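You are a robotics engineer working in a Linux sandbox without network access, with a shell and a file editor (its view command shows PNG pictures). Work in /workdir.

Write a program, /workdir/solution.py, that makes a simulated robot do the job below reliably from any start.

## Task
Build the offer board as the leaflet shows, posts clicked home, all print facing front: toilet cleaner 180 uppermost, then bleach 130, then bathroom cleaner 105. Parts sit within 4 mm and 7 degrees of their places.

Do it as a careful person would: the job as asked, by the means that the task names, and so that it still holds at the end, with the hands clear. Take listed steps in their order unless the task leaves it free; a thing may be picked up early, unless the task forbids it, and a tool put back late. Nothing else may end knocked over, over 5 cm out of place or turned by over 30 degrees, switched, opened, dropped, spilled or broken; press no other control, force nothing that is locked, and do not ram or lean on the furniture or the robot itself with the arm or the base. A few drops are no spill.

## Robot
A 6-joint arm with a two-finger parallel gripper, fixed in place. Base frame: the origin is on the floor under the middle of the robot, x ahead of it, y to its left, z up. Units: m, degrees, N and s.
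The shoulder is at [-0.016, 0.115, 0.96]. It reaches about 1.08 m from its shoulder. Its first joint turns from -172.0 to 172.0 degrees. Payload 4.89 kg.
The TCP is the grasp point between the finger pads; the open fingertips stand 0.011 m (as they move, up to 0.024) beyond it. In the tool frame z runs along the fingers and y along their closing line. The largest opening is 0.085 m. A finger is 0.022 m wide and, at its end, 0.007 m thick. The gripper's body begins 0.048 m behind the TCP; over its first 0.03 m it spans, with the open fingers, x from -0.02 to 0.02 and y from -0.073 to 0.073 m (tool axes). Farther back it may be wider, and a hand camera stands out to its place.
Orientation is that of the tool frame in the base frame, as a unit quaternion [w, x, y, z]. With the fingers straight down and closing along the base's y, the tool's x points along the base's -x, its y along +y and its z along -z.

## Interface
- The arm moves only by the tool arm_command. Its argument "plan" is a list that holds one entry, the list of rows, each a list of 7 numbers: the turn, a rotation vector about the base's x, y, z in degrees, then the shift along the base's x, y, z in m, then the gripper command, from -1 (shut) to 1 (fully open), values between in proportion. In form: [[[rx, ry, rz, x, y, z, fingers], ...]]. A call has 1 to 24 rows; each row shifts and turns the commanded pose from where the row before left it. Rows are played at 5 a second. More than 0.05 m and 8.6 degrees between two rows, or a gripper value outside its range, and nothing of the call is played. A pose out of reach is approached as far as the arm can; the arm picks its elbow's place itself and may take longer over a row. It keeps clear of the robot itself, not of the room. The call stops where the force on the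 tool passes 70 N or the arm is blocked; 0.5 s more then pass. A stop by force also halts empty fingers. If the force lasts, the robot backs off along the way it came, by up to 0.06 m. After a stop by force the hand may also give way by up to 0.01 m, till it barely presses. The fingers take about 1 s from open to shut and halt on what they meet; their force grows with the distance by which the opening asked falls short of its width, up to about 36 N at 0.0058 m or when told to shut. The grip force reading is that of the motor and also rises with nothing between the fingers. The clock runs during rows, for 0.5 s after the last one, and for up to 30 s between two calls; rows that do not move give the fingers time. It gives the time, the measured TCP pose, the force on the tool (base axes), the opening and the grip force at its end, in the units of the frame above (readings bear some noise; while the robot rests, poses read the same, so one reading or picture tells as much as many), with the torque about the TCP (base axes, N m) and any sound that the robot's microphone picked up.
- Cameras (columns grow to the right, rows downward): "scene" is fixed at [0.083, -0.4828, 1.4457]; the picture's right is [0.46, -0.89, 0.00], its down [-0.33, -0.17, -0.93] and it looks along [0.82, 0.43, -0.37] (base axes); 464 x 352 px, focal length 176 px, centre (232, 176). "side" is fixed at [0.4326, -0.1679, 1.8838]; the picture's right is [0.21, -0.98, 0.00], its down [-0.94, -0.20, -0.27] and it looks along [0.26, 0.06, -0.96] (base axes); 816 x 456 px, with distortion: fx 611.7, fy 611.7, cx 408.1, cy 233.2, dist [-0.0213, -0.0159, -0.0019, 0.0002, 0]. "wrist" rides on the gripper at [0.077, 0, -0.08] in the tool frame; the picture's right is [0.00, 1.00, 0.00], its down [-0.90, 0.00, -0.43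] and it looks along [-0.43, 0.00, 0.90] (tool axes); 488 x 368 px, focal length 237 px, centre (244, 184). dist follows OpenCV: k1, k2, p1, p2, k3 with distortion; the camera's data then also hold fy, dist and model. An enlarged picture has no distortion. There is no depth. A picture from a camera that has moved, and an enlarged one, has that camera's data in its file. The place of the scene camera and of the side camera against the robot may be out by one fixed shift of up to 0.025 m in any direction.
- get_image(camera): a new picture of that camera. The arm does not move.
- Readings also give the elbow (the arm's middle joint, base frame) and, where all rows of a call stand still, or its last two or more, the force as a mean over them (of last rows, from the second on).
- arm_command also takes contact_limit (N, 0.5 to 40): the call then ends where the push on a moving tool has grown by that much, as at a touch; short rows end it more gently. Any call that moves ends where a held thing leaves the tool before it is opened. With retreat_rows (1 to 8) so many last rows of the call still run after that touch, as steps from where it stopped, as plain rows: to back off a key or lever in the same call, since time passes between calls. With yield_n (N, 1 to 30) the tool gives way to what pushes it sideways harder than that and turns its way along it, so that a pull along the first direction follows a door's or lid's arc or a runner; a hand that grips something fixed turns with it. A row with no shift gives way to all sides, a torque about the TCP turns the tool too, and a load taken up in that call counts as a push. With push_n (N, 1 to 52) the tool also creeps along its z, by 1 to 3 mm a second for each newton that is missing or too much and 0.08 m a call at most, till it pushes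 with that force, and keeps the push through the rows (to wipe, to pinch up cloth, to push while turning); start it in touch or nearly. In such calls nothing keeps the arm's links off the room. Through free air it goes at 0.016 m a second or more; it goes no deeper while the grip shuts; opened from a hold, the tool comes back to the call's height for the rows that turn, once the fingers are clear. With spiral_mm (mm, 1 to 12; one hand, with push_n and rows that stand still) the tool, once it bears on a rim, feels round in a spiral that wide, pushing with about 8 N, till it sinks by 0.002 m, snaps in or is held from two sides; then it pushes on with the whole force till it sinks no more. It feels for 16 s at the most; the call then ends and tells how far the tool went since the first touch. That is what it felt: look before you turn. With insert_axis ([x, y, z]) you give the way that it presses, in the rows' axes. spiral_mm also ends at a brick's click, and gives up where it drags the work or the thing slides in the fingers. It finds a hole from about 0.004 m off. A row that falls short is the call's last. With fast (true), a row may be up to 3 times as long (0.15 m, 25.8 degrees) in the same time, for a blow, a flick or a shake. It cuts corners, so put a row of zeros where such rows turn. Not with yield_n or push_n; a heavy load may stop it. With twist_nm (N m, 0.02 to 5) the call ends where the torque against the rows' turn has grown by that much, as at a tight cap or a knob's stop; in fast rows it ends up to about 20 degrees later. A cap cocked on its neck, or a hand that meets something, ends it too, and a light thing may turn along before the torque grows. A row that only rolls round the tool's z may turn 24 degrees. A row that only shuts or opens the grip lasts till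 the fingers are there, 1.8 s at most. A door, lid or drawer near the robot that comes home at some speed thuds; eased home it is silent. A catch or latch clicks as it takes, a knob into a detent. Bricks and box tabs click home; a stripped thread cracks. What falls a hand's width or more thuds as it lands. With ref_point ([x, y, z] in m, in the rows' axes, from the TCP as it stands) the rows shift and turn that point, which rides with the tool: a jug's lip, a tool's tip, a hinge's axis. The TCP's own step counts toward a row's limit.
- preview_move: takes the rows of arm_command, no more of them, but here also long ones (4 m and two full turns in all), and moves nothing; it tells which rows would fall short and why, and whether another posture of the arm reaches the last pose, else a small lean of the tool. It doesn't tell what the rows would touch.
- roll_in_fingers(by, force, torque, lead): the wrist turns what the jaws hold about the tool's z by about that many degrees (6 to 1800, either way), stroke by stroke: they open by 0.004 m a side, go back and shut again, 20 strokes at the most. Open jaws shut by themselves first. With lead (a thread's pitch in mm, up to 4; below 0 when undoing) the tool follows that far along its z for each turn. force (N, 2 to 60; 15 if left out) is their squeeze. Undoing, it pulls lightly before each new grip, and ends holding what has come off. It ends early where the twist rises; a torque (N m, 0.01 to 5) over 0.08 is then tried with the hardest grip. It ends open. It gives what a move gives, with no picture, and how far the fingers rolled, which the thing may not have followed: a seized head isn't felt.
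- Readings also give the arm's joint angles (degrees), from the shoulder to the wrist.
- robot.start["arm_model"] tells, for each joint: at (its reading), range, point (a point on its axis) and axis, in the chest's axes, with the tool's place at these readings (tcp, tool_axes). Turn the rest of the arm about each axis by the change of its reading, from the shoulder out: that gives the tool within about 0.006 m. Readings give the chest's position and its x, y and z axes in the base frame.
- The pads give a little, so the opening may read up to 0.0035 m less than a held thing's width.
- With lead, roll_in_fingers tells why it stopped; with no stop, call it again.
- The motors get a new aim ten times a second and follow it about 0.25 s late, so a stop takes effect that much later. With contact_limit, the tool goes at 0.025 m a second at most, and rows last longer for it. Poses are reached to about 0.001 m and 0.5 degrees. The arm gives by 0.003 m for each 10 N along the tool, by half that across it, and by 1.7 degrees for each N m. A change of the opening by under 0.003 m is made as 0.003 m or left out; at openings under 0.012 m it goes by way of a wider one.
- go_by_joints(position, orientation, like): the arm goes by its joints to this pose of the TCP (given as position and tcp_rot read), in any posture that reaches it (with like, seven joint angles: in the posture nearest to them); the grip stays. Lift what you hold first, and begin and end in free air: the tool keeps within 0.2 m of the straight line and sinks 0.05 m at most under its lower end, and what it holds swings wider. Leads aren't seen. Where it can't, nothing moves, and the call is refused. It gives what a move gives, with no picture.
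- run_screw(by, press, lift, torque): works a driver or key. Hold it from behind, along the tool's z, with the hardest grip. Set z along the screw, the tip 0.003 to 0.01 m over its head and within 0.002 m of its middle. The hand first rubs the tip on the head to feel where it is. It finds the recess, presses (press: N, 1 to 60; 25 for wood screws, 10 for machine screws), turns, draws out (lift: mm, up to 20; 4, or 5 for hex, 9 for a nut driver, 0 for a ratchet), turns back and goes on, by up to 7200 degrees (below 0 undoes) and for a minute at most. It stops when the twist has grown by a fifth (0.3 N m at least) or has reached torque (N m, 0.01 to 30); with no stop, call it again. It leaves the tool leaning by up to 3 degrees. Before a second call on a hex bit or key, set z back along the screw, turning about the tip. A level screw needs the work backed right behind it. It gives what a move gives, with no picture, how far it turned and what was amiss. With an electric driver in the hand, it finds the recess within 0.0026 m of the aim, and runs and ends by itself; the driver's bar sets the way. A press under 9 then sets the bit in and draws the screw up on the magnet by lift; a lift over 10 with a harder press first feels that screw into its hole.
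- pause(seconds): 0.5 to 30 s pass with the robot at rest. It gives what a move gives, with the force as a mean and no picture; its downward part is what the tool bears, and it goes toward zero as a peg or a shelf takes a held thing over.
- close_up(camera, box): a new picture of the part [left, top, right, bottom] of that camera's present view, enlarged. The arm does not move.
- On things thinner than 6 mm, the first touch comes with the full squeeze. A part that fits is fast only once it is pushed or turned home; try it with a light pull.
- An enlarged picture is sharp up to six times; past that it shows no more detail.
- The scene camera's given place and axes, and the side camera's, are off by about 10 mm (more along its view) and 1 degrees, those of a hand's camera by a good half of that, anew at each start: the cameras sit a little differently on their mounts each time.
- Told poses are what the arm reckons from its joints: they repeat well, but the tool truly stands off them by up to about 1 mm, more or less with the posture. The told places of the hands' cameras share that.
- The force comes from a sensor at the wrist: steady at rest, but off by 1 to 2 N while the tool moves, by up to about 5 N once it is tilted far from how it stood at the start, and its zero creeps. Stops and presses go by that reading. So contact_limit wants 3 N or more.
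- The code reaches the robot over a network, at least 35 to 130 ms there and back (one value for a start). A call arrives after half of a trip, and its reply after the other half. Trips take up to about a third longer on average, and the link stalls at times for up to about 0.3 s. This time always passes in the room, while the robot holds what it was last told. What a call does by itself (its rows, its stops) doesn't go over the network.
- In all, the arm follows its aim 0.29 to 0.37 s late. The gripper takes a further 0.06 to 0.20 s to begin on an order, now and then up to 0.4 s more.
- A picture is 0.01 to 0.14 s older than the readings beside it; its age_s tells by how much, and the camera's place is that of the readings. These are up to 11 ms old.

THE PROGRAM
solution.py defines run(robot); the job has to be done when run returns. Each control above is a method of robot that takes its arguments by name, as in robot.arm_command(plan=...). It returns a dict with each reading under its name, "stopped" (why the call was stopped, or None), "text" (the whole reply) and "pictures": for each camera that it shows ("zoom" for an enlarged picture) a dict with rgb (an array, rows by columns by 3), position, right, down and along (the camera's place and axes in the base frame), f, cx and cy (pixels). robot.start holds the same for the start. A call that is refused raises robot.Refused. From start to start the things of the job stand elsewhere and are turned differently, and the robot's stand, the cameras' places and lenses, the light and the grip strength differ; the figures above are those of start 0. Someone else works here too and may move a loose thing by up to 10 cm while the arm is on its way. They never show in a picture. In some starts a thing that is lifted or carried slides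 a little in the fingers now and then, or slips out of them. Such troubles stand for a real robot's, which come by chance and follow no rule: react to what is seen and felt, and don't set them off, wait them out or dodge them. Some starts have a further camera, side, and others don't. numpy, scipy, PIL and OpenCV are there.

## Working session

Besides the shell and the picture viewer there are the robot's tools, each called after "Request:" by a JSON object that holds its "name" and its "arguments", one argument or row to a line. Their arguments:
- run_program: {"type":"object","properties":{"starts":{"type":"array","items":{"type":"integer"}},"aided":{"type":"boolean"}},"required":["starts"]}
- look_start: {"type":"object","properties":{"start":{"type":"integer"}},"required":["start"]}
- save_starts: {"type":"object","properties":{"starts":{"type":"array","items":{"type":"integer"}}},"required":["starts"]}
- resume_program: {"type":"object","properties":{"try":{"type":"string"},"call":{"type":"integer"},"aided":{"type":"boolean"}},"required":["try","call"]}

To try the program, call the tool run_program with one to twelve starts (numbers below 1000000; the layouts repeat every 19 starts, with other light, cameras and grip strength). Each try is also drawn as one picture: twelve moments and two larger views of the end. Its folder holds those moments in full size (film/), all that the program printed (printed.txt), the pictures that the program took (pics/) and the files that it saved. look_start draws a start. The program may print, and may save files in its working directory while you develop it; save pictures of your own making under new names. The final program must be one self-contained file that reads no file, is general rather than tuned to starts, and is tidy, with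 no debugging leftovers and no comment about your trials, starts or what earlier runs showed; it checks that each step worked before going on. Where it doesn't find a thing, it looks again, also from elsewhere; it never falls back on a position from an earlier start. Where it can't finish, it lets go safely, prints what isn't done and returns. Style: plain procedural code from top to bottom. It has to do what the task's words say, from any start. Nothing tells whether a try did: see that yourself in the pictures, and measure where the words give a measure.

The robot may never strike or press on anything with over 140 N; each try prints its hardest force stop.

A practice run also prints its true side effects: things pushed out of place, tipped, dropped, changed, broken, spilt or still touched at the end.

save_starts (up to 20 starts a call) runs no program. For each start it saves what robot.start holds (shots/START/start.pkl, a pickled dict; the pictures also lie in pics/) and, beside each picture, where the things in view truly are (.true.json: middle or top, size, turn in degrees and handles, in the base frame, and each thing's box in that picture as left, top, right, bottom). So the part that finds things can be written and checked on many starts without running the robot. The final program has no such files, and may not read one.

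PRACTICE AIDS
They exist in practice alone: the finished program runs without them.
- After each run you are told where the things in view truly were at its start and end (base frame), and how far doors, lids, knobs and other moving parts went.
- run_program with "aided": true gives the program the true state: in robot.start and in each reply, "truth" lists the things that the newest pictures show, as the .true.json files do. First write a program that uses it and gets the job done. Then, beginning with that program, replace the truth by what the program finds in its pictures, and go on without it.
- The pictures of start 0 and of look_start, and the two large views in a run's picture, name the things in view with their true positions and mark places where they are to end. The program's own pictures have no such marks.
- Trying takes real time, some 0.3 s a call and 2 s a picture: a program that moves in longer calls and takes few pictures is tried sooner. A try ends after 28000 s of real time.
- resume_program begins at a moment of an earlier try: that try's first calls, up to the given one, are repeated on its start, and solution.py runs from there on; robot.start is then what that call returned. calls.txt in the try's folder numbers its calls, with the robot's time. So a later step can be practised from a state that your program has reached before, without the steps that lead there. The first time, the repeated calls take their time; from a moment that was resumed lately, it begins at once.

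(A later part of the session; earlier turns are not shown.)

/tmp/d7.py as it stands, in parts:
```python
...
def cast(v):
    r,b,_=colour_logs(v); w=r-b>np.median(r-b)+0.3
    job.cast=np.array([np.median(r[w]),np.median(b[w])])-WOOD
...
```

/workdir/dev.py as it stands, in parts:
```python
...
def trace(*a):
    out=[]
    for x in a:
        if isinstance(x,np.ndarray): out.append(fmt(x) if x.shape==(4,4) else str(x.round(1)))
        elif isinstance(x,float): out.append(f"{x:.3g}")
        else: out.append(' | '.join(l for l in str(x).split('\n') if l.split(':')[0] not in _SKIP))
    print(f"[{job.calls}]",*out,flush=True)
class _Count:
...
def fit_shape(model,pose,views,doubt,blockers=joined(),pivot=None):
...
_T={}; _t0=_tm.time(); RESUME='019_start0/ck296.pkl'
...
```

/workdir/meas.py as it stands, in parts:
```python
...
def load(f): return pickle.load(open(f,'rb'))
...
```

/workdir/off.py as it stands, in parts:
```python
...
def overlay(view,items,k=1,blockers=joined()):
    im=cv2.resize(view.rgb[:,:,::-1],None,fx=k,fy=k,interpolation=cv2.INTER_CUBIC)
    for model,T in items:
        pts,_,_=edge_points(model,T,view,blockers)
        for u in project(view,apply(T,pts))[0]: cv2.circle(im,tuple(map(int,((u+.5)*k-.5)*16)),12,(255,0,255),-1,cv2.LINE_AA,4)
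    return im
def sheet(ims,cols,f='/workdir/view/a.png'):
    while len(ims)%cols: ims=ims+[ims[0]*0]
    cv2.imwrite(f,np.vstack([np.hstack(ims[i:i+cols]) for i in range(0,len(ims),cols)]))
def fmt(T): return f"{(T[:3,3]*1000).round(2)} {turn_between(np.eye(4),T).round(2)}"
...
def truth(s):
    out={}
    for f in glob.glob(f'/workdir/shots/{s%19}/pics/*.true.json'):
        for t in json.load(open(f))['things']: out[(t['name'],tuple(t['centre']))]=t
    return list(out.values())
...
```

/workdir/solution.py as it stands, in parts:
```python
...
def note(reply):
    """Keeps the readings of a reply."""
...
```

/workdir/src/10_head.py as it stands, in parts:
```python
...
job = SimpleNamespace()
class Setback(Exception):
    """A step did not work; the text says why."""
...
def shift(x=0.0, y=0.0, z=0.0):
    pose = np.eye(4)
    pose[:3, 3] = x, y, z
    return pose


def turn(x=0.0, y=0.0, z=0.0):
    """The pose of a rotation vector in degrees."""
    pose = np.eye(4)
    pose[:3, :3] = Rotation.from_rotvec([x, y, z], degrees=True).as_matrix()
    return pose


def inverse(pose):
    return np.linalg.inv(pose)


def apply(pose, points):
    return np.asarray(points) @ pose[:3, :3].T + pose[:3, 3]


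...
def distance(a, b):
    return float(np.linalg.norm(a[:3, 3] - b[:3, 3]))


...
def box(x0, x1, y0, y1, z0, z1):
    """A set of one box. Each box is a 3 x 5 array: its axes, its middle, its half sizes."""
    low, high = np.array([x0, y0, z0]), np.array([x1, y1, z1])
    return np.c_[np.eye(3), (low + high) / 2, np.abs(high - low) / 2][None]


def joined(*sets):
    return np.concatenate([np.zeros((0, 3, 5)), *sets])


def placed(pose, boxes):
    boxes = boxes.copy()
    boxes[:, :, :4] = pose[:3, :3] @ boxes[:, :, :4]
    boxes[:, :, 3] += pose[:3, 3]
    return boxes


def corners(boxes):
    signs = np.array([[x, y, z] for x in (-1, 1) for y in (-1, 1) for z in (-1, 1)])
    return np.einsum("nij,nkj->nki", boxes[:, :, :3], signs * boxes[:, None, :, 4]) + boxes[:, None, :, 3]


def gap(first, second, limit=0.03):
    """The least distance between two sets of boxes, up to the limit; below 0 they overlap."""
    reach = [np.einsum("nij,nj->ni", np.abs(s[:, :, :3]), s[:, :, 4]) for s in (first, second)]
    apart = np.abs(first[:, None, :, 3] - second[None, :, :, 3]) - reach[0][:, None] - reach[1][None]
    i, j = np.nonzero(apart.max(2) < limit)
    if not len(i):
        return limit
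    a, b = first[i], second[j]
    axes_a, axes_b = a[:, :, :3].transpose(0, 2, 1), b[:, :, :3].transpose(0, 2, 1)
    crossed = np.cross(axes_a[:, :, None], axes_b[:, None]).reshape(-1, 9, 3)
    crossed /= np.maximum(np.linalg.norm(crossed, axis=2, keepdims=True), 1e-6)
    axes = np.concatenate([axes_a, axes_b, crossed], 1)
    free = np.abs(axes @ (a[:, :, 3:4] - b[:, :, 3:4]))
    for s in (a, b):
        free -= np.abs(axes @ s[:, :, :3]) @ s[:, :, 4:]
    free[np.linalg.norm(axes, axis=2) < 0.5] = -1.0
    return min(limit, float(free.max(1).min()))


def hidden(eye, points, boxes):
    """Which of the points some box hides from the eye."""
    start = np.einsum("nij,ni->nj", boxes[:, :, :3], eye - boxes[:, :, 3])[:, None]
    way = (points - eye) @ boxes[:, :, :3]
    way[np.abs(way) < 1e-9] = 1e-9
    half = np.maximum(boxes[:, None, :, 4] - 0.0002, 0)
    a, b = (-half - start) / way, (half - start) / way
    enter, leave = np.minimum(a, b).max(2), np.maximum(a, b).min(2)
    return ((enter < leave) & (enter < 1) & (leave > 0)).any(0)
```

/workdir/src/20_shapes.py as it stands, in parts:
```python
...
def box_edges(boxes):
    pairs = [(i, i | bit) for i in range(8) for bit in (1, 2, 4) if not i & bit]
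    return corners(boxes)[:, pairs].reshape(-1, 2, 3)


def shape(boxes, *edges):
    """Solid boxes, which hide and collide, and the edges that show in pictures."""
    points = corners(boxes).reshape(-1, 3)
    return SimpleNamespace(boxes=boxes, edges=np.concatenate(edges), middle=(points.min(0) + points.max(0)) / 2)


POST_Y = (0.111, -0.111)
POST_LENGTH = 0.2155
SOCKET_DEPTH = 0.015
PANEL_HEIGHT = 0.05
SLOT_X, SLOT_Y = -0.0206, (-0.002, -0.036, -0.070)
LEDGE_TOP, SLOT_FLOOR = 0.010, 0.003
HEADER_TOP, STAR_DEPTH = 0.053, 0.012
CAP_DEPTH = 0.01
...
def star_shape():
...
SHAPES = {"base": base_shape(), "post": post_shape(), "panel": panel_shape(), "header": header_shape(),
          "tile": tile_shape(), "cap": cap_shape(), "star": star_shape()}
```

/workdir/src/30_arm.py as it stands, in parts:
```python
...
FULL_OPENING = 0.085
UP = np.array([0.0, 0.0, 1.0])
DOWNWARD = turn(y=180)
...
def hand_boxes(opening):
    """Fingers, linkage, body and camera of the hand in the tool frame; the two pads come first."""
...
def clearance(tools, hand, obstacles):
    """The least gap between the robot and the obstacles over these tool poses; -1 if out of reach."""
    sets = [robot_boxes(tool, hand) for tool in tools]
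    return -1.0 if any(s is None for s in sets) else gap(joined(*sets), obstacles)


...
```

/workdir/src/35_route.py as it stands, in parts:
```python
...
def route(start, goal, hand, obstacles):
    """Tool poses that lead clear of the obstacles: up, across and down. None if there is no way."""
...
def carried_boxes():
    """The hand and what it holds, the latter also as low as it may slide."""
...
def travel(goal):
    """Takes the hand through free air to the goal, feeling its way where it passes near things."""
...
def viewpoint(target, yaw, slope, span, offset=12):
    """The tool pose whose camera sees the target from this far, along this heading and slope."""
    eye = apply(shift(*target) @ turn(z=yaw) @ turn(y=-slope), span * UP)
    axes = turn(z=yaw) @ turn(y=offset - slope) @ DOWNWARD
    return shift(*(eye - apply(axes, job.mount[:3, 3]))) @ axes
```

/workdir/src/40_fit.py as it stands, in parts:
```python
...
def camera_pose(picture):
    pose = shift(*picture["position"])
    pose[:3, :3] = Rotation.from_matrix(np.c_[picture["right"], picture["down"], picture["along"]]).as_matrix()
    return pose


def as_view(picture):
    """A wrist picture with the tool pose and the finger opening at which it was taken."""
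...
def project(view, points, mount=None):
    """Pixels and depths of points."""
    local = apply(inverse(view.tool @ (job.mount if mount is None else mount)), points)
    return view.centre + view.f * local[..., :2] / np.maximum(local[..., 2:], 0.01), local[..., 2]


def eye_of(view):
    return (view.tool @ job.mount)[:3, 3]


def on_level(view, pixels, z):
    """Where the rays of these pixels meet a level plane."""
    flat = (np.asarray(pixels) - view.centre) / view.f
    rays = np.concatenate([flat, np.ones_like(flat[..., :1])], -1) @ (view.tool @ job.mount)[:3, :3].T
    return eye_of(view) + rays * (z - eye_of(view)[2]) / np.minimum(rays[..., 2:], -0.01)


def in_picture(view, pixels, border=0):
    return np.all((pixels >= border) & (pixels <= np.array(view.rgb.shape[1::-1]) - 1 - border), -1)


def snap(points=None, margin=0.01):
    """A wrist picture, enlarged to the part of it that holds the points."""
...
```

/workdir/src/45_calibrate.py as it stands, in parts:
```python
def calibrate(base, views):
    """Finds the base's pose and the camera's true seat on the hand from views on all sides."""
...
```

```bash
cd /workdir && cat > src/25_world.py <<'E'
# ---------------------------------------------------------------- what stands where

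# The table, the tray and its holders, in axes that lie on top of the base as it comes on the tray.
TRAY_TOP = -0.022
TABLE = box(-0.237, 0.5, -0.62, 0.62, -0.1, -0.031)
TRAY = joined(box(-0.2, 0.12, -0.41, 0.41, -0.031, TRAY_TOP), box(-0.185, -0.049, -0.385, -0.16, TRAY_TOP, -0.013),
              box(-0.162, -0.138, -0.025, 0.025, TRAY_TOP, -0.013), box(0.066, 0.094, 0.17, 0.4, TRAY_TOP, -0.012),
              box(0.035, 0.085, -0.3475, -0.1975, TRAY_TOP, -0.005))
# Room that the arm keeps out of: the cloths and the leaflet behind the tray, and beyond the table's ends.
KEEP_OUT = joined(box(0.17, 0.5, -0.6, 0.6, -0.031, 0.05),
                  placed(shift(0.165, 0, -0.031) @ turn(y=24), box(0, 0.2, -0.56, -0.07, 0, 0.31)),
                  box(-0.237, 0.5, -0.9, -0.66, -0.1, 1), box(-0.237, 0.5, 0.72, 0.9, -0.1, 0.3))
HOLDERS = {"base": [shift()], "post": [shift(0.06, y, -0.02) for y in (-0.225, -0.32)],
           "tile": [shift(x, y, -0.02) for x in (-0.165, -0.117, -0.069) for y in (-0.185, -0.243, -0.301, -0.359)],
           "header": [shift(0.08, 0.285, -0.02)], "star": [shift(-0.15, 0, -0.02)], "panel": [], "cap": []}


def new_part(name, kind, colour, parent=None, seat=None, entry=0.0, digit=None):
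    """A part ends at its seat in the parent's axes, which lies by entry under where it first touches."""
    part = SimpleNamespace(name=name, kind=kind, colour=colour, shape=SHAPES[kind], parent=parent, seat=seat,
                           entry=entry, digit=digit, pose=None, last_seen=None, sure=False, home=False)
    job.parts.append(part)
    return part


def list_parts():
    """The base, and then the parts in the order of the leaflet."""
    job.parts = []
    base = job.base = new_part("base", "base", "dark")
    posts = [new_part(f"{side} post", "post", "grey", base, shift(0, y, -SOCKET_DEPTH), SOCKET_DEPTH)
             for side, y in zip(("left", "right"), POST_Y)]
    post_top = POST_LENGTH - SOCKET_DEPTH
    for row, (name, colour, price) in enumerate(OFFERS):
        level = row * PANEL_HEIGHT
        panel = new_part(f"{name} panel", "panel", colour, base, shift(z=level), post_top - level)
        for digit, y in zip(price, SLOT_Y):
            new_part(f"figure {digit} for the {name}", "tile", "white", panel, shift(SLOT_X, y, SLOT_FLOOR),
                     LEDGE_TOP - SLOT_FLOOR, digit)
    level = len(OFFERS) * PANEL_HEIGHT
    header = new_part("header", "header", "yellow", base, shift(z=level), post_top - level)
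    for post in posts:
        new_part(f"cap of the {post.name}", "cap", "dark", post, shift(z=POST_LENGTH - CAP_DEPTH), CAP_DEPTH)
    new_part("star", "star", "red", header, shift(z=HEADER_TOP - STAR_DEPTH), STAR_DEPTH)


def move_part(part, pose):
    """Corrects the pose of a part, and that of all that is built onto it."""
    for child in job.parts:
        if child.parent is part and child.home:
            move_part(child, pose @ inverse(part.pose) @ child.pose)
    part.pose = pose


def lose(part, pose):
    part.pose, part.last_seen, part.sure, part.home = None, middle_of(part, pose), False, False


def goal_of(part):
    parent = part.parent
    return (parent.pose if parent.home else goal_of(parent)) @ part.seat


def middle_of(part, pose):
    return apply(pose, part.shape.middle)


def points_of(part, pose):
    return corners(placed(pose, part.shape.boxes)).reshape(-1, 3)


def known_parts(*but):
    """All parts that have been found, but for these and the one in the hand."""
    return [part for part in job.parts if part.pose is not None and not any(part is p for p in (job.held, *but))]


def part_boxes(*but):
    return joined(*[placed(part.pose, part.shape.boxes) for part in known_parts(*but)])


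def floors():
    """The level things on which a part can lie."""
    base = [] if job.base.pose is None else [placed(job.base.pose, job.base.shape.boxes)]
    return joined(placed(job.tray, TABLE), placed(job.tray, TRAY), *base)


def solids(*but):
    return joined(placed(job.tray, joined(TABLE, TRAY)), part_boxes(*but))


def obstacles(*but):
    return joined(solids(*but), placed(job.tray, joined(KEEP_OUT, job.unexplored)))


def level_at(points):
    """The height of the floor under each point."""
    level = np.full(points.shape[:-1], floors()[0, 2, 3] + TABLE[0, 2, 4])
    for floor in floors():
        over = np.all(np.abs((points - floor[:, 3]) @ floor[:, :2]) < floor[:2, 4], -1)
        level = np.where(over, np.maximum(level, floor[2, 3] + floor[2, 4]), level)
    return level
E
python3 - <<'E'
s=open('/workdir/src/20_shapes.py').read()
s=s.replace('''def shape(boxes, *edges):
    """Solid boxes, which hide and collide, and the edges that show in pictures."""
    points = corners(boxes).reshape(-1, 3)
    return SimpleNamespace(boxes=boxes, edges=np.concatenate(edges), middle=(points.min(0) + points.max(0)) / 2)


''','''def shape(boxes, *edges):
    """Solid boxes, which hide and collide, and the edges that show in pictures."""
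    points = corners(boxes).reshape(-1, 3)
    return SimpleNamespace(boxes=boxes, edges=np.concatenate(edges), middle=(points.min(0) + points.max(0)) / 2,
                           size=np.linalg.norm(np.ptp(points, axis=0)))


OFFERS = [("bathroom cleaner", "orange", "105"), ("bleach", "blue", "130"), ("toilet cleaner", "teal", "180")]
''')
s+='''# The turns that lay each kind on a side, and those that leave its outline the same.
SIX_SIDES = [turn(), turn(y=90), turn(y=-90), turn(x=90), turn(x=-90), turn(x=180)]
RESTS = {"base": [turn()], "post": [turn(), turn(y=90), turn(x=90)], "panel": [turn(), turn(y=90), turn(y=-123)],
         "header": [turn(), turn(y=97), turn(y=-97)], "tile": [turn(), turn(y=90), turn(x=90)],
         "cap": [turn(), turn(y=90), turn(x=90)], "star": [turn(), turn(y=90)]}
LOOKALIKES = {"post": [turn(x=180)], "cap": [turn(x=180)], "header": [turn(z=180)], "star": [turn(z=180)],
              "tile": [turn(x=180), turn(y=180), turn(z=180)], "panel": [], "base": []}
# The printed field on the front of a part: half its width, its lower and its upper end.
PRINT_FIELDS = {"tile": (0.0115, 0.01, 0.038), "header": (0.08, 0.012, 0.032), "star": (0.019, 0.036, 0.052)}
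DIGITS = dict(zip("01234578", np.array([[[dot == "#" for dot in cell] for cell in row.split()] for row in """
    ...####... ...####... ...####... ...####... .....###.. .#######.. .########. ...####...
    ..######.. ...####... ..######.. ..######.. ....####.. .#######.. .########. ..######..
    .###..###. ....###... .###..###. ..##..###. ....####.. .###...... ......##.. .###..###.
    .##....##. ....###... ..#...###. ......###. ...#####.. .###...... ......##.. .###..###.
    .##....##. ....###... ......###. .....###.. ..###.##.. .#######.. .....###.. ..######..
    .##....##. ....###... .....###.. ....####.. ..##..##.. .########. .....##... ..######..
    .##....##. ....###... .....###.. ....####.. .###..##.. .###..###. ....###... .###..###.
    .##....##. ....###... ....###... ......###. ####.####. ......###. ....##.... .###..###.
    .###..###. ....###... ..####.... ..#...###. #########. ..#...###. ...###.... .###..###.
    .########. ....###... .######... .###..###. .########. .########. ...###.... .########.
    ..######.. ....###... .########. ..######.. ......##.. ..######.. ...##..... ..######..
    ...####... ....###... .########. ...####... ......##.. ...####... ...##..... ...####...
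    """.strip().splitlines()], np.float32).transpose(1, 0, 2)))


'''
s=s.replace('''"star": star_shape()}


# The turns''','''"star": star_shape()}
# The turns''')
open('/workdir/src/20_shapes.py','w').write(s)
E
cat > src/50_find.py <<'E'
# ---------------------------------------------------------------- colours and print

WOOD = np.array([0.17, -0.27])


def colour_logs(view):
    """Pictures of the log ratios of red and of blue to green, and of the log brightness."""
    logs = np.log(cv2.GaussianBlur(view.rgb.astype(np.float32), (0, 0), 0.8) + 4)
    return logs[..., 0] - logs[..., 1], logs[..., 2] - logs[..., 1], logs.mean(2)


def likeness(view, colour):
    """How well each pixel suits a colour, from 0 to 1, judged against the wood of the tray."""
    red, blue, light = colour_logs(view)
    red, blue = red - job.cast[0], blue - job.cast[1]
    wood = np.hypot(red - WOOD[0], blue - WOOD[1]) < 0.12
    light -= np.median(light[wood]) if wood.mean() > 0.05 else np.median(light)
    plain = (np.hypot(red, blue) < 0.25) & ~wood
    scarlet = (red > 0.55) & (blue > -0.8 * red)
    suits = {"red": scarlet, "orange": (red > 0.3) & (blue < -0.36) & ~scarlet,
             "yellow": (blue < -0.45) & (red < 0.15) & (red > -0.3), "teal": (red < -0.3) & (blue > 0.35 * red),
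             "blue": (blue > 0.22) & (blue > -0.6 * red), "dark": plain * np.clip(0.2 - 1.3 * light, 0, 1),
             "white": plain * (red > -0.09) * np.clip(0.4 + 1.5 * light, 0, 1) + scarlet,
             "grey": plain * (red > -0.07) * np.clip(1.5 + 2 * light, 0, 1)}[colour]
    return cv2.morphologyEx(suits.astype(np.float32), cv2.MORPH_CLOSE, np.ones((3, 3)))


def sample(picture, pixels, outside=0.0):
    grid = np.reshape(pixels, (-1, pixels.shape[-2], 2)).astype(np.float32)
    return cv2.remap(picture, grid, None, cv2.INTER_LINEAR, borderValue=outside).reshape(pixels.shape[:-1])


def print_field(part, pose, views):
    """The redness of the part's front, 2 px a mm, from the view that shows it best; None if none does."""
    half, low, high = PRINT_FIELDS[part.kind]
    y, z = np.meshgrid(np.arange(half, -half, -0.0005), np.arange(high, low, -0.0005))
    points = apply(pose, np.stack([np.full_like(y, -0.0024), y, z], -1))
    probes, best, field = points[::8, ::8].reshape(-1, 3), 0.0, None
    for view in views:
        way = eye_of(view) - probes.mean(0)
        facing = -way @ pose[:3, 0] / np.linalg.norm(way)
        screens = joined(solids(part), placed(view.tool, hand_boxes(view.opening)[:-2]))
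        shown = in_picture(view, project(view, probes)[0]) & ~hidden(eye_of(view), probes, screens)
        detail = facing * view.f / np.linalg.norm(way)
        if facing > 0.25 and shown.mean() > 0.8 and detail > best:
            best, field = detail, sample(colour_logs(view)[0], project(view, points)[0])
    return field


def digit_match(field, digit):
    """How well the front of a tile shows this digit, the right way up."""
    pattern = cv2.GaussianBlur(cv2.resize(DIGITS[digit], None, fx=4, fy=4), (0, 0), 1.5)
    return float(cv2.matchTemplate(field, pattern, cv2.TM_CCOEFF_NORMED).max())


def print_score(part, pose, views):
    """How well the print that shows, or a blank back, bears out this pose: above 0 if it does."""
    front, back = print_field(part, pose, views), print_field(part, pose @ turn(z=180), views)
    score = 0.0 if back is None else np.clip(0.2 - 2 * back.std(), -0.5, 0.1)
    if front is not None:
        score += np.clip(4 * front.std() - 0.5, -0.5, 0.3) + (digit_match(front, part.digit) - 0.5 if part.digit else 0)
    return score


# ---------------------------------------------------------------- finding a part in pictures

def silhouette(view, boxes):
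    mask = np.zeros(view.rgb.shape[:2], np.uint8)
    for pixels in project(view, corners(boxes))[0]:
        cv2.fillConvexPoly(mask, cv2.convexHull(np.round(np.clip(pixels, -9000, 9000)).astype(np.int32)), 1)
    return cv2.dilate(mask, np.ones((3, 3))) > 0


def unexplained(part, view):
    """The likeness to the part's colour; middling where the hand or a like part is known to be."""
    alike = [placed(other.pose, other.shape.boxes) for other in known_parts(part)
             if other.colour == part.colour or {other.colour, part.colour} == {"white", "red"}]
    known = silhouette(view, joined(placed(view.tool, hand_boxes(view.opening)[:9]), *alike))
    return np.where(known, 0.3, likeness(view, part.colour)).astype(np.float32)


def edge_maps(view, scale):
    """Eight small pictures of how near a sharp edge runs, one for each direction."""
    image = cv2.resize(view.image, None, fx=scale, fy=scale, interpolation=cv2.INTER_AREA)
    sharp = cv2.GaussianBlur(image, (0, 0), 0.7) - cv2.GaussianBlur(image, (0, 0), 2.5)
    down, right = np.gradient(sharp, axis=(0, 1))
    steps = np.array([np.linalg.norm(np.cos(a) * down - np.sin(a) * right, axis=2) for a in np.arange(8) * np.pi / 8])
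    strength = np.maximum(steps.max(0) - 2 * np.median(steps), 0)
    maps = strength / (strength + 2.5) * (steps / (steps.max(0) + 1e-6)) ** 8
    return np.array([cv2.GaussianBlur(cv2.dilate(m.astype(np.float32), np.ones((2, 2))), (0, 0), 1) for m in maps])


def inner_points(model, count=40):
    random = np.random.default_rng(0)
    boxes = model.boxes[np.arange(count) % len(model.boxes)]
    spread = np.sin(random.uniform(-1.3, 1.3, (count, 3))) * boxes[:, :, 4]
    return boxes[:, :, 3] + np.einsum("nij,nj->ni", boxes[:, :, :3], spread)


def judge_for(part, views, inks, spot):
    """A quick function that rates many poses of the part near a spot by colour and edges."""
    model, random = part.shape, np.random.default_rng(0)
    ways = model.edges[:, 1] - model.edges[:, 0]
    lengths = np.linalg.norm(ways, axis=1)
    edge = random.choice(len(ways), 90, p=lengths ** 0.7 / (lengths ** 0.7).sum())
    points = model.edges[edge, 0] + random.uniform(0.1, 0.9, (90, 1)) * ways[edge]
    points = np.c_[np.r_[points, points + 0.01 * ways[edge], inner_points(model)], np.ones(220)].T.astype(np.float32)
    sides = Rotation.random(200, random_state=0).apply(UP)
    shows = ~np.array([hidden(model.middle + 0.4 * side, points[:3, :90].T, model.boxes) for side in sides])
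    scales = [min(1.0, np.linalg.norm(eye_of(view) - spot) / view.f / (0.0007 + model.size / 200)) for view in views]
    maps = [edge_maps(view, scale) for view, scale in zip(views, scales)]

    def judge(poses):
        total = 0.0
        for view, ink, scale, edges in zip(views, inks, scales, maps):
            local = (inverse(view.tool @ job.mount) @ poses)[:, :3].astype(np.float32) @ points
            u, v = (view.f * local[:, k] / np.maximum(local[:, 2], 0.01) + view.centre[k] for k in (0, 1))
            heading = np.arctan2(v[:, 90:180] - v[:, :90], u[:, 90:180] - u[:, :90])
            column, row = ((w[:, :90] + 0.5) * scale for w in (u, v))
            seen = (column > 0) & (column < edges.shape[2]) & (row > 0) & (row < edges.shape[1])
            toward = np.einsum("nij,ni->nj", poses[:, :3, :3], eye_of(view) - poses[:, :3] @ np.r_[model.middle, 1])
            found = edges[np.round(heading * 8 / np.pi).astype(int) % 8, (row * seen).astype(int),
                          (column * seen).astype(int)]
            total += ((found - 0.2) * seen * shows[(toward @ sides.T).argmax(1)]).mean(1) * 2
            total += sample(ink, np.stack([u[:, 180:], v[:, 180:]], -1), 0.3).mean(1) - 0.3
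        return total / len(views)

    return judge


def likely_spots(part, views, inks, near, reach):
    """Points over the table, within reach of near, where the part's colour shows in the views."""
    x, y = np.meshgrid(np.arange(-0.28, 0.17, 0.003), np.arange(-0.6, 0.6, 0.003), indexing="ij")
    points = apply(job.tray, np.stack([x, y, 0 * x], -1))
    points[..., 2] = level_at(points) + (0.004 if part.kind in ("tile", "star") else 0.012)
    pixels = [project(view, points)[0] for view in views]
    shown = sum(in_picture(view, p) for view, p in zip(views, pixels))
    share = sum(sample(ink, p) for ink, p in zip(inks, pixels)) / np.maximum(shown, 1.5)
    width = 2.5 + part.shape.size * 10
    share = cv2.GaussianBlur(share, (0, 0), width) - 0.7 * cv2.GaussianBlur(share, (0, 0), 3 * width)
    share[np.linalg.norm(points[..., :2] - near[:2], axis=2) > reach] = 0
    spots = []
    while share.max() > 0.08 and len(spots) < 5:
        spots.append(points[np.unravel_index(share.argmax(), share.shape)].copy())
        share[np.linalg.norm(points[..., :2] - spots[-1][:2], axis=2) < min(0.6 * part.shape.size, 0.06)] = 0
    return spots


def with_middles(model, rotations, middles):
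    poses = np.tile(np.eye(4), (len(middles), 1, 1))
    poses[:, :3, :3], poses[:, :3, 3] = rotations, middles - rotations @ model.middle
    return poses


def laid_down(model, poses):
    """The poses raised or lowered till the shape touches the floor."""
    points = np.r_[corners(model.boxes).reshape(-1, 3), inner_points(model, 20)] @ poses[:, :3, :3].transpose(0, 2, 1)
    points += poses[:, None, :3, 3]
    poses = poses.copy()
    poses[:, 2, 3] += (level_at(points) - points[..., 2]).max(1)
    return poses


def rough_poses(part, views, inks, spot):
    """The best-rated poses near a spot, from a random search that starts from each way of lying."""
    model, random, judge = part.shape, np.random.default_rng(0), judge_for(part, views, inks, spot)
    found = []
    for rest in RESTS[part.kind]:
        tilts = random.normal(size=(1500, 3)) * (14, 14, 0) * (random.random((1500, 1)) < 0.5)
        tilts = Rotation.from_rotvec(tilts * (1, min(1, 0.05 / model.size), 1)[:3], degrees=True).as_matrix()
        yaws = Rotation.from_rotvec(random.uniform(0, 2 * np.pi, (1500, 1)) * UP).as_matrix()
        middles = spot + random.normal(size=(1500, 3)) * 0.003
        middles += (yaws @ rest[:3, :3] @ (random.normal(size=(1500, 3, 1)) * model.boxes[0, :, 4:] * 0.3))[..., 0]
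        poses = laid_down(model, with_middles(model, yaws @ tilts[:, [1, 0, 2]][:, :, [1, 0, 2]] @ rest[:3, :3], middles))
        poses = poses[np.argsort(-judge(poses))[:16]]
        for breadth in np.geomspace(1, 0.2, 10):
            steps = random.normal(size=(len(poses), 24, 6)) * (random.random((len(poses), 24, 6)) < 0.5) * breadth
            steps[:, 0] = 0
            arms = np.maximum(model.boxes[0, [1, 2, 0], 4], model.boxes[0, [2, 0, 1], 4])
            stride = 0.003 + model.size / 50
            turns = Rotation.from_rotvec((steps[..., 3:] * np.minimum(stride / arms, 0.25)).reshape(-1, 3)).as_matrix()
            parents = np.repeat(poses, 24, 0)
            tried = with_middles(model, parents[:, :3, :3] @ turns,
                                 parents[:, :3] @ np.r_[model.middle, 1] + stride * steps[..., :3].reshape(-1, 3))
            ratings = judge(tried).reshape(len(poses), 24)
            order = np.argsort(-ratings.max(1))[:max(4, len(poses) * 5 // 6)]
            poses = tried[order * 24 + ratings.argmax(1)[order]]
        found += zip(ratings.max(1)[order], poses)
    return found


def colour_share(part, pose, views, inks):
    """The mean likeness to the part's colour where it would show."""
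    points, shares = apply(pose, inner_points(part.shape, 120)), []
    for view, ink in zip(views, inks):
        pixels = project(view, points)[0]
        screens = joined(part_boxes(part), placed(view.tool, hand_boxes(view.opening)[:-2]))
        shares.append(sample(ink, pixels)[in_picture(view, pixels) & ~hidden(eye_of(view), points, screens)])
    return float(np.concatenate(shares).mean()) if sum(map(len, shares)) > 10 else 0.0


def views_of(spot, views):
    return [k for k, view in enumerate(views) if in_picture(view, project(view, spot)[0], 8)]


def find(part, views, near, reach):
    """Fits of the part to the views within reach of a point, the best first."""
    inks, rough = [unexplained(part, view) for view in views], []
    for spot in likely_spots(part, views, inks, near, reach):
        shown = views_of(spot, views)
        if len(shown) > 1:
            rough += rough_poses(part, [views[k] for k in shown], [inks[k] for k in shown], spot)
    fits, taken = [], []
    for rating, pose in sorted(rough, key=lambda found: -found[0]):
        points = points_of(part, pose)
        if len(fits) < 5 and all(np.linalg.norm(points[:, None] - other, axis=2).min(1).max() > 0.005 for other in taken):
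            taken.append(points)
            fit = fit_shape(part.shape, pose, views, (2, 2, 2, 4, 4, 4), solids(part))
            fit.share, fit.rating = colour_share(part, fit.pose, views, inks), rating
            fits.append(fit)
    return sorted(fits, key=lambda fit: -fit.evidence * fit.share)


E
cat > /tmp/f1.py <<'E'
exec(open('/workdir/off.py').read())
D=pickle.load(open('/tmp/D8.pkl','rb'))
def setup(s):
    V,B,job.mount=D[s]; r,b,_=colour_logs(V['over']); w=r-b>np.median(r-b)+0.3
    job.cast=np.array([np.median(r[w]),np.median(b[w])])-WOOD
    job.held=None; job.tray=B; job.unexplored=joined(); list_parts(); job.base.pose=B; job.base.home=True
    return [V[k] for k in 's0 s1 s2 s3 s4 s5'.split()],B
def err(part,pose,s):
    key={'panel':part.colour,'cap':'cap','header':'header','star':'star'}[part.kind]
    c=middle_of(part,pose); t=min([t for t in truth(s) if key in t['name']],key=lambda t:np.linalg.norm(c-t['centre']))
    return f"d={((c-t['centre'])*1000).round(1)} tilt {np.degrees(np.arccos(pose[2,2])):.0f}/{t['tilt']} yaw {(np.degrees(np.arctan2(pose[1,1],pose[0,1]))-180-t['yaw']+180)%360-180:.0f}"
if __name__=='__main__':
  for s in map(int,sys.argv[1:]):
    views,B=setup(s)
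    for p in job.parts:
        if p.kind in('panel','header','star','cap'):
            t=time.time(); fits=find(p,views,B[:3,3],1)
            if not fits: print(s,p.colour,'none'); continue
            f=fits[0]; p.pose=f.pose
            print(s,p.colour,err(p,f.pose,s),f"su {f.support:.2f} sh {f.share:.2f} r {f.rating:.2f}",[round(g.evidence*g.share) for g in fits],round(time.time()-t,1))
E
python3 /tmp/f1.py 19 23 34
```

```text
19 orange d=[ 0.7 -0.4 -0.1] tilt 1/0 yaw -0 su 0.43 sh 0.95 r 1.43 [22, 22, 13, 1, -4] 2.1
19 blue d=[ 0.8 -0.5 -0.5] tilt 1/0 yaw -0 su 0.47 sh 0.96 r 1.45 [31, 30, 30, 30, 16] 1.8
19 teal d=[ 1.  -0.1 -0.4] tilt 1/0 yaw 0 su 0.54 sh 0.83 r 1.22 [26, 26, 26, 26, 26] 2.0
19 yellow d=[ 6.6  0.2 -0.1] tilt 25/0 yaw 180 su 0.46 sh 0.92 r 1.25 [12, 11, 10, 5, 5] 1.8
19 dark d=[ 0.3 -0.8 -1.2] tilt 0/0 yaw 1 su 0.71 sh 0.71 r 1.08 [14, 6, 5, 3, 3] 1.8
19 dark d=[ 0.5 -0.5 -1.4] tilt 1/0 yaw 179 su 0.76 sh 0.67 r 0.97 [7, 7, 6, 5, 0] 1.7
19 red d=[ 1.3 -1.  -1.7] tilt 1/0 yaw 0 su 0.57 sh 0.81 r 1.15 [32, 32, 31, -3, -5] 1.2
23 orange d=[-0.1 -0.4 -0.5] tilt 0/0 yaw -0 su 0.54 sh 0.93 r 1.38 [41, 40, 10, 8, 6] 1.9
23 blue d=[ 3.4 -1.   1. ] tilt 8/0 yaw -0 su 0.43 sh 0.86 r 1.11 [8, 6, 6, -3, -4] 1.1
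23 teal d=[-0.3 -0.5 -0.4] tilt 0/0 yaw 0 su 0.62 sh 0.88 r 1.35 [44, 44, 42, 42, 41] 1.7
23 yellow d=[ 17.1   3.4 -23.4] tilt 24/0 yaw -176 su 0.45 sh 0.66 r 1.05 [6, 2, 1, 1, -1] 1.3
23 dark d=[-3.8 -0.7 -2.8] tilt 57/29 yaw 1 su 0.62 sh 0.72 r 1.39 [5, 5, 5, 4, 4] 1.5
23 dark d=[-3.5  1.1 -3. ] tilt 90/0 yaw -1 su 0.56 sh 0.40 r 1.20 [6, 5, 4, 2, 2] 1.6
23 red d=[-0.2 -0.8 -1.1] tilt 0/0 yaw -180 su 0.71 sh 0.91 r 1.05 [47, 47, -1, -1, -2] 1.6
34 orange d=[-0.2  1.5 -0.5] tilt 1/0 yaw 0 su 0.62 sh 0.91 r 1.44 [41, 41, 40, 40, 40] 1.6
34 blue d=[-0.3  1.8 -0.4] tilt 1/0 yaw -0 su 0.65 sh 0.97 r 1.44 [57, 57, 56, 55, 13] 1.7
34 teal d=[216.5 -53.6   6.6] tilt 12/0 yaw 6 su 0.36 sh 0.34 r 0.99 [1, 1, 0, 0, 0] 1.6
34 yellow d=[-15.3   1.9  29.2] tilt 60/97 yaw 180 su 0.39 sh 0.80 r 1.11 [7, 2, 1, 1, -2] 1.9
34 dark d=[ 0.   1.6 -1. ] tilt 0/0 yaw -0 su 0.86 sh 0.76 r 1.19 [27, 17, 12, 11, 10] 2.0
34 dark d=[ 0.1  1.5 -0.9] tilt 0/0 yaw 0 su 0.81 sh 0.90 r 1.24 [17, 12, 11, 10, 2] 1.7
34 red d=[ 0.3  1.5 -1.7] tilt 1/0 yaw -180 su 0.74 sh 0.87 r 1.18 [56, 48, 3, 1, -3] 1.8
```

```bash
cd /workdir && cat > src/55_survey.py <<'E'
# ---------------------------------------------------------------- surveying the table

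# Views of the tray: the y of the point looked at, the heading, the slope and the distance.
SWEEP = [(0.29, 0, 10, 0.46), (0.29, 0, 38, 0.42), (0, 0, 38, 0.42), (0, 0, 10, 0.46), (-0.29, 0, 10, 0.46),
         (-0.27, 0, 38, 0.42)]
AROUND_BASE = [(0, 85, 15, 0.37), (0.111, 85, 12, 0.22), (-0.111, 0, 20, 0.22), (-0.111, -85, 12, 0.22),
               (0.111, -85, 12, 0.22), (0, -85, 15, 0.37)]
TRAY_SHAPE = shape(joined(TRAY, SHAPES["base"].boxes), box_edges(TRAY[:2]), SHAPES["base"].edges)


def fit_tray(view):
    """The best fit of the tray to the largest patch of wood in a view, or None."""
    red, blue, _ = colour_logs(view)
    warm = (red - blue > np.median(red - blue) + 0.3).astype(np.uint8)
    warm = cv2.morphologyEx(cv2.morphologyEx(warm, cv2.MORPH_CLOSE, np.ones((5, 5))), cv2.MORPH_OPEN, np.ones((9, 9)))
    count, labels, stats, _ = cv2.connectedComponentsWithStats(warm)
    if count < 2:
        return None
    wood = labels == 1 + stats[1:, cv2.CC_STAT_AREA].argmax()
    job.cast = np.array([np.median(red[wood]), np.median(blue[wood])]) - WOOD
    fits = []
    for level in np.arange(0.62, 0.92, 0.04):
        patch = on_level(view, np.argwhere(wood)[:, ::-1], level)[:, :2]
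        (x, y), _, heading = cv2.minAreaRect(patch.astype(np.float32))
        for aside in (-0.06, 0, 0.06):
            seed = shift(x, y, level) @ turn(z=(heading + 45) % 90 - 45) @ shift(0.04, aside, -TRAY_TOP)
            fit = fit_shape(TRAY_SHAPE, seed, [view], (20, 25, 20, 0.5, 0.5, 3))
            fits.append(fit_shape(TRAY_SHAPE, fit.pose, [view], (4, 4, 4, 0.5, 0.5, 0.5)))
    return max(fits, key=lambda fit: fit.support)


def levelled(pose):
    return shift(*pose[:3, 3]) @ turn(z=np.degrees(np.arctan2(-pose[0, 1], pose[1, 1])))


def find_tray():
    """Looks for the tray from high above: ahead first, then to the sides and farther out."""
    for pan, out in ((0, 0.42), (30, 0.42), (-30, 0.42), (0, 0.55)):
        travel(turn(z=pan) @ shift(out, 0, 1.25) @ turn(y=-15) @ DOWNWARD)
        fit = fit_tray(snap())
        trace("tray", fit.pose, fit.support)
        if fit and fit.support > 0.35:
            job.tray = levelled(fit.pose)
            return
    raise Setback("the tray is not in sight")


def go_to_view(target, yaw, slope, span):
    """Takes the camera to a view of the target, a steeper one if need be. False if there is none."""
    for tilt, offset in ((slope, 12), (slope, 0), (0.6 * slope, 12), (0.6 * slope, 0), (0.3 * slope, -8)):
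        tool = viewpoint(target, yaw, tilt, span, offset)
        if clearance([tool], carried_boxes(), obstacles()) > 0.025 and route(job.aim, tool, carried_boxes(), obstacles()):
            travel(tool)
            return True
    return False


def sweep():
    """Wide views that cover the tray and its surroundings, and enlarged ones of the base."""
    job.asked_opening, wide, of_base = FULL_OPENING, [], []
    for y, yaw, slope, span in SWEEP:
        if go_to_view(apply(job.tray, (-0.05, y, 0)), yaw, slope, span):
            wide.append(snap(corners(placed(job.tray, box(-0.27, 0.16, y - 0.2, y + 0.2, -0.03, 0.02)))))
            of_base.append(snap(points_of(job.base, job.tray), 0.02))
            if y < 0 and slope > 20:
                wide.append(snap(corners(placed(job.tray, TRAY[1:2])), 0.04))
    return wide, of_base


def measure_base(views):
    """Looks at the base from all round, which also tells how the camera sits on the hand."""
    for y, yaw, slope, span in AROUND_BASE:
        target = apply(job.base.pose, (0, y, 0))
        if go_to_view(target, yaw, slope, span):
            views = views + [snap(target, 0.06) if y else snap(points_of(job.base, job.base.pose), 0.015)]
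    job.base.pose, support, miss = calibrate(job.base.pose, views)
    trace("base", job.base.pose, inverse(job.told_mount) @ job.mount, support, miss, len(views))
    job.base.home = True
    return views


E
cat > /tmp/f2.py <<'E'
exec(open('/workdir/off.py').read())
D=pickle.load(open('/tmp/D8.pkl','rb'))
for s,(V,B,m) in D.items():
    job.mount=job.told_mount; t=time.time(); f=fit_tray(V['over']); print(s,fmt(inverse(B)@f.pose),round(f.support,2),job.cast,round(time.time()-t,1))
E
python3 /tmp/f2.py
```

```text
19 [-0.89 -3.05 -7.17] [-0.36  0.33  0.2 ] 0.51 [-0.0619  0.0268] 4.2
23 [  9.55 -35.74   1.39] [ 0.07 -0.04  0.38] 0.48 [ 0.1367 -0.0828] 3.7
27 [ -3.6  -11.5    5.03] [-0.53  0.21  0.12] 0.62 [-0.008  -0.0146] 4.1
28 [  0.44 -10.05   8.48] [-0.29 -0.3  -0.41] 0.64 [-0.002  -0.0005] 3.8
30 [-3.49  1.06  1.34] [-0.24  0.22 -0.65] 0.63 [-0.0171  0.0228] 4.5
31 [-13.55   6.81   5.85] [-0.04  0.19 -0.1 ] 0.66 [ 0.0248 -0.0534] 4.0
34 [-1.52  9.25  0.66] [0.63 0.59 0.38] 0.69 [-0.0109 -0.0036] 4.4
35 [ 4.68  7.04 -1.54] [ 0.02 -0.03  0.13] 0.62 [-0.0046 -0.0478] 3.8
```

```bash
cd /workdir && cat > /tmp/f2.py <<'E'
exec(open('/workdir/off.py').read())
D=pickle.load(open('/tmp/D8.pkl','rb'))
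V,B,m=D[23]; job.mount=job.told_mount
f=fit_tray(V['over']); g=fit_shape(TRAY_SHAPE,B,[V['over']],(8,8,8,.5,.5,.5)); print(fmt(inverse(B)@g.pose),g.support,g.evidence,f.support,f.evidence)
h=fit_shape(TRAY_SHAPE,f.pose,[V['over']],(10,30,10,.5,.5,.5)); print(fmt(inverse(B)@h.pose),h.support)
sheet([overlay(V['over'],[(TRAY_SHAPE,T)],2)[150:520] for T in (f.pose,g.pose)],1)
E
python3 /tmp/f2.py
```

```text
[10.69  5.97 -0.55] [-0.02 -0.15  0.33] 0.6447606355029531 22.347166493148865 0.48418296500640046 11.938623381974201
[10.93  5.83 -0.75] [ 0.07 -0.19  0.42] 0.6481483879633642
```

View /workdir/view/a.png

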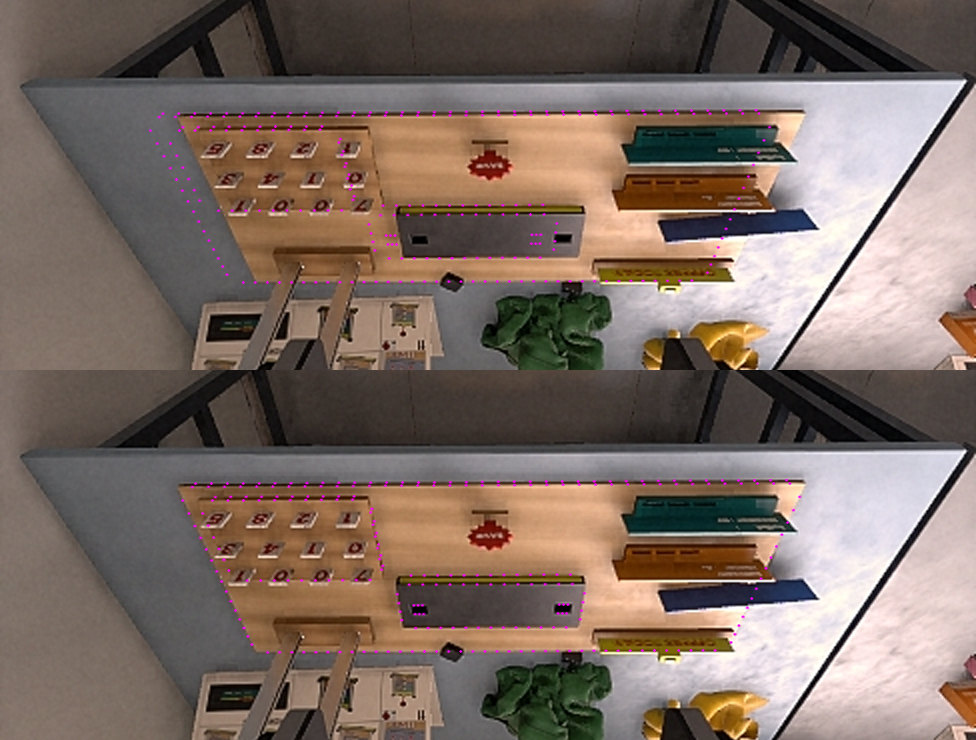

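```bash
cd /workdir && python3 - <<'E'
s=open('src/55_survey.py').read()
a=s.index("    fits = []\n    for level"); b=s.index("def levelled")
s=s[:a]+'''    seeds = []
    for level in np.arange(0.62, 0.92, 0.03):
        patch = on_level(view, np.argwhere(wood)[:, ::-1], level)[:, :2]
        (x, y), _, heading = cv2.minAreaRect(patch.astype(np.float32))
        seeds.append(shift(x, y, level) @ turn(z=(heading + 45) % 90 - 45) @ shift(0.04, 0, -TRAY_TOP))
    first = best_fit(TRAY_SHAPE, seeds, [view], (20, 25, 20, 0.5, 0.5, 3))
    return best_fit(TRAY_SHAPE, [first.pose @ shift(y=y) for y in np.arange(-4, 5) * 0.03], [view], (10, 20, 10, 0.5, 0.5, 1))


'''+s[b:]
open('src/55_survey.py','w').write(s)
s=open('src/40_fit.py').read()
s+='''def best_fit(model, seeds, views, doubt, blockers=joined()):
    """The best of the fits from several first guesses, fitted once more."""
    best = max((fit_shape(model, seed, views, doubt, blockers) for seed in seeds), key=lambda fit: fit.evidence)
    return fit_shape(model, best.pose, views, np.minimum(doubt, 2), blockers)


'''
open('src/40_fit.py','w').write(s)
E
cat > src/80_main.py <<'E'
# ---------------------------------------------------------------- the job

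def prepare(robot):
    """Starts the notes on the job; till the tray is found, all room low down counts as taken."""
    job.robot, job.held, job.clicked, job.asked_opening = robot, None, False, FULL_OPENING
    note(robot.start)
    job.aim = job.tool
    picture = robot.start["pictures"]["wrist"]
    job.mount = job.told_mount = inverse(job.tool) @ camera_pose(picture)
    job.lens = as_view(picture)
    job.tray, job.unexplored = shift(0.8, 0, 0.77), box(-0.5, 0.5, -0.7, 0.7, -0.1, 0.2)
    list_parts()


E
cat > main1.py <<'E'
def run(robot):
    job.calls=0; prepare(_Count(robot))
    find_tray()
    job.unexplored=joined(box(-0.26,0.15,-0.55,0.55,0,0.06),box(0.03,0.09,-0.35,-0.2,0,0.21))
    wide,of_base=sweep()
    job.tray=levelled(best_fit(TRAY_SHAPE,[job.tray],wide,(10,10,10,0.5,0.5,1)).pose)
    job.base.pose=best_fit(job.base.shape,[job.tray],of_base,(6,6,6,0.5,0.5,1)).pose
    views=measure_base(of_base)
    f=fit_shape(TRAY_SHAPE,job.tray,wide,(4,4,4,0.1,0.1,0.5)); job.tray=levelled(f.pose); trace('tray',inverse(job.base.pose)@f.pose,f.support,len(wide))
    for v in wide+views: del v.image
    _pk.dump(dict(wide=wide,views=views,job={k:v for k,v in vars(job).items() if k in('tray','mount','told_mount','cast')},B=job.base.pose),open('data.pkl','wb'))
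    print(_T['all'])
E
sed -i "s#RESUME='[^']*'#RESUME=None#" dev.py; python3 /tmp/f2.py; cat src/*.py dev.py main1.py > solution.py
```

```text
[10.69  5.97 -0.55] [-0.02 -0.15  0.33] 0.6447606355029531 22.347166493148865 0.48251158570856584 11.830285632255698
[10.93  5.73 -0.78] [ 0.11 -0.16  0.45] 0.6493118350681476
```

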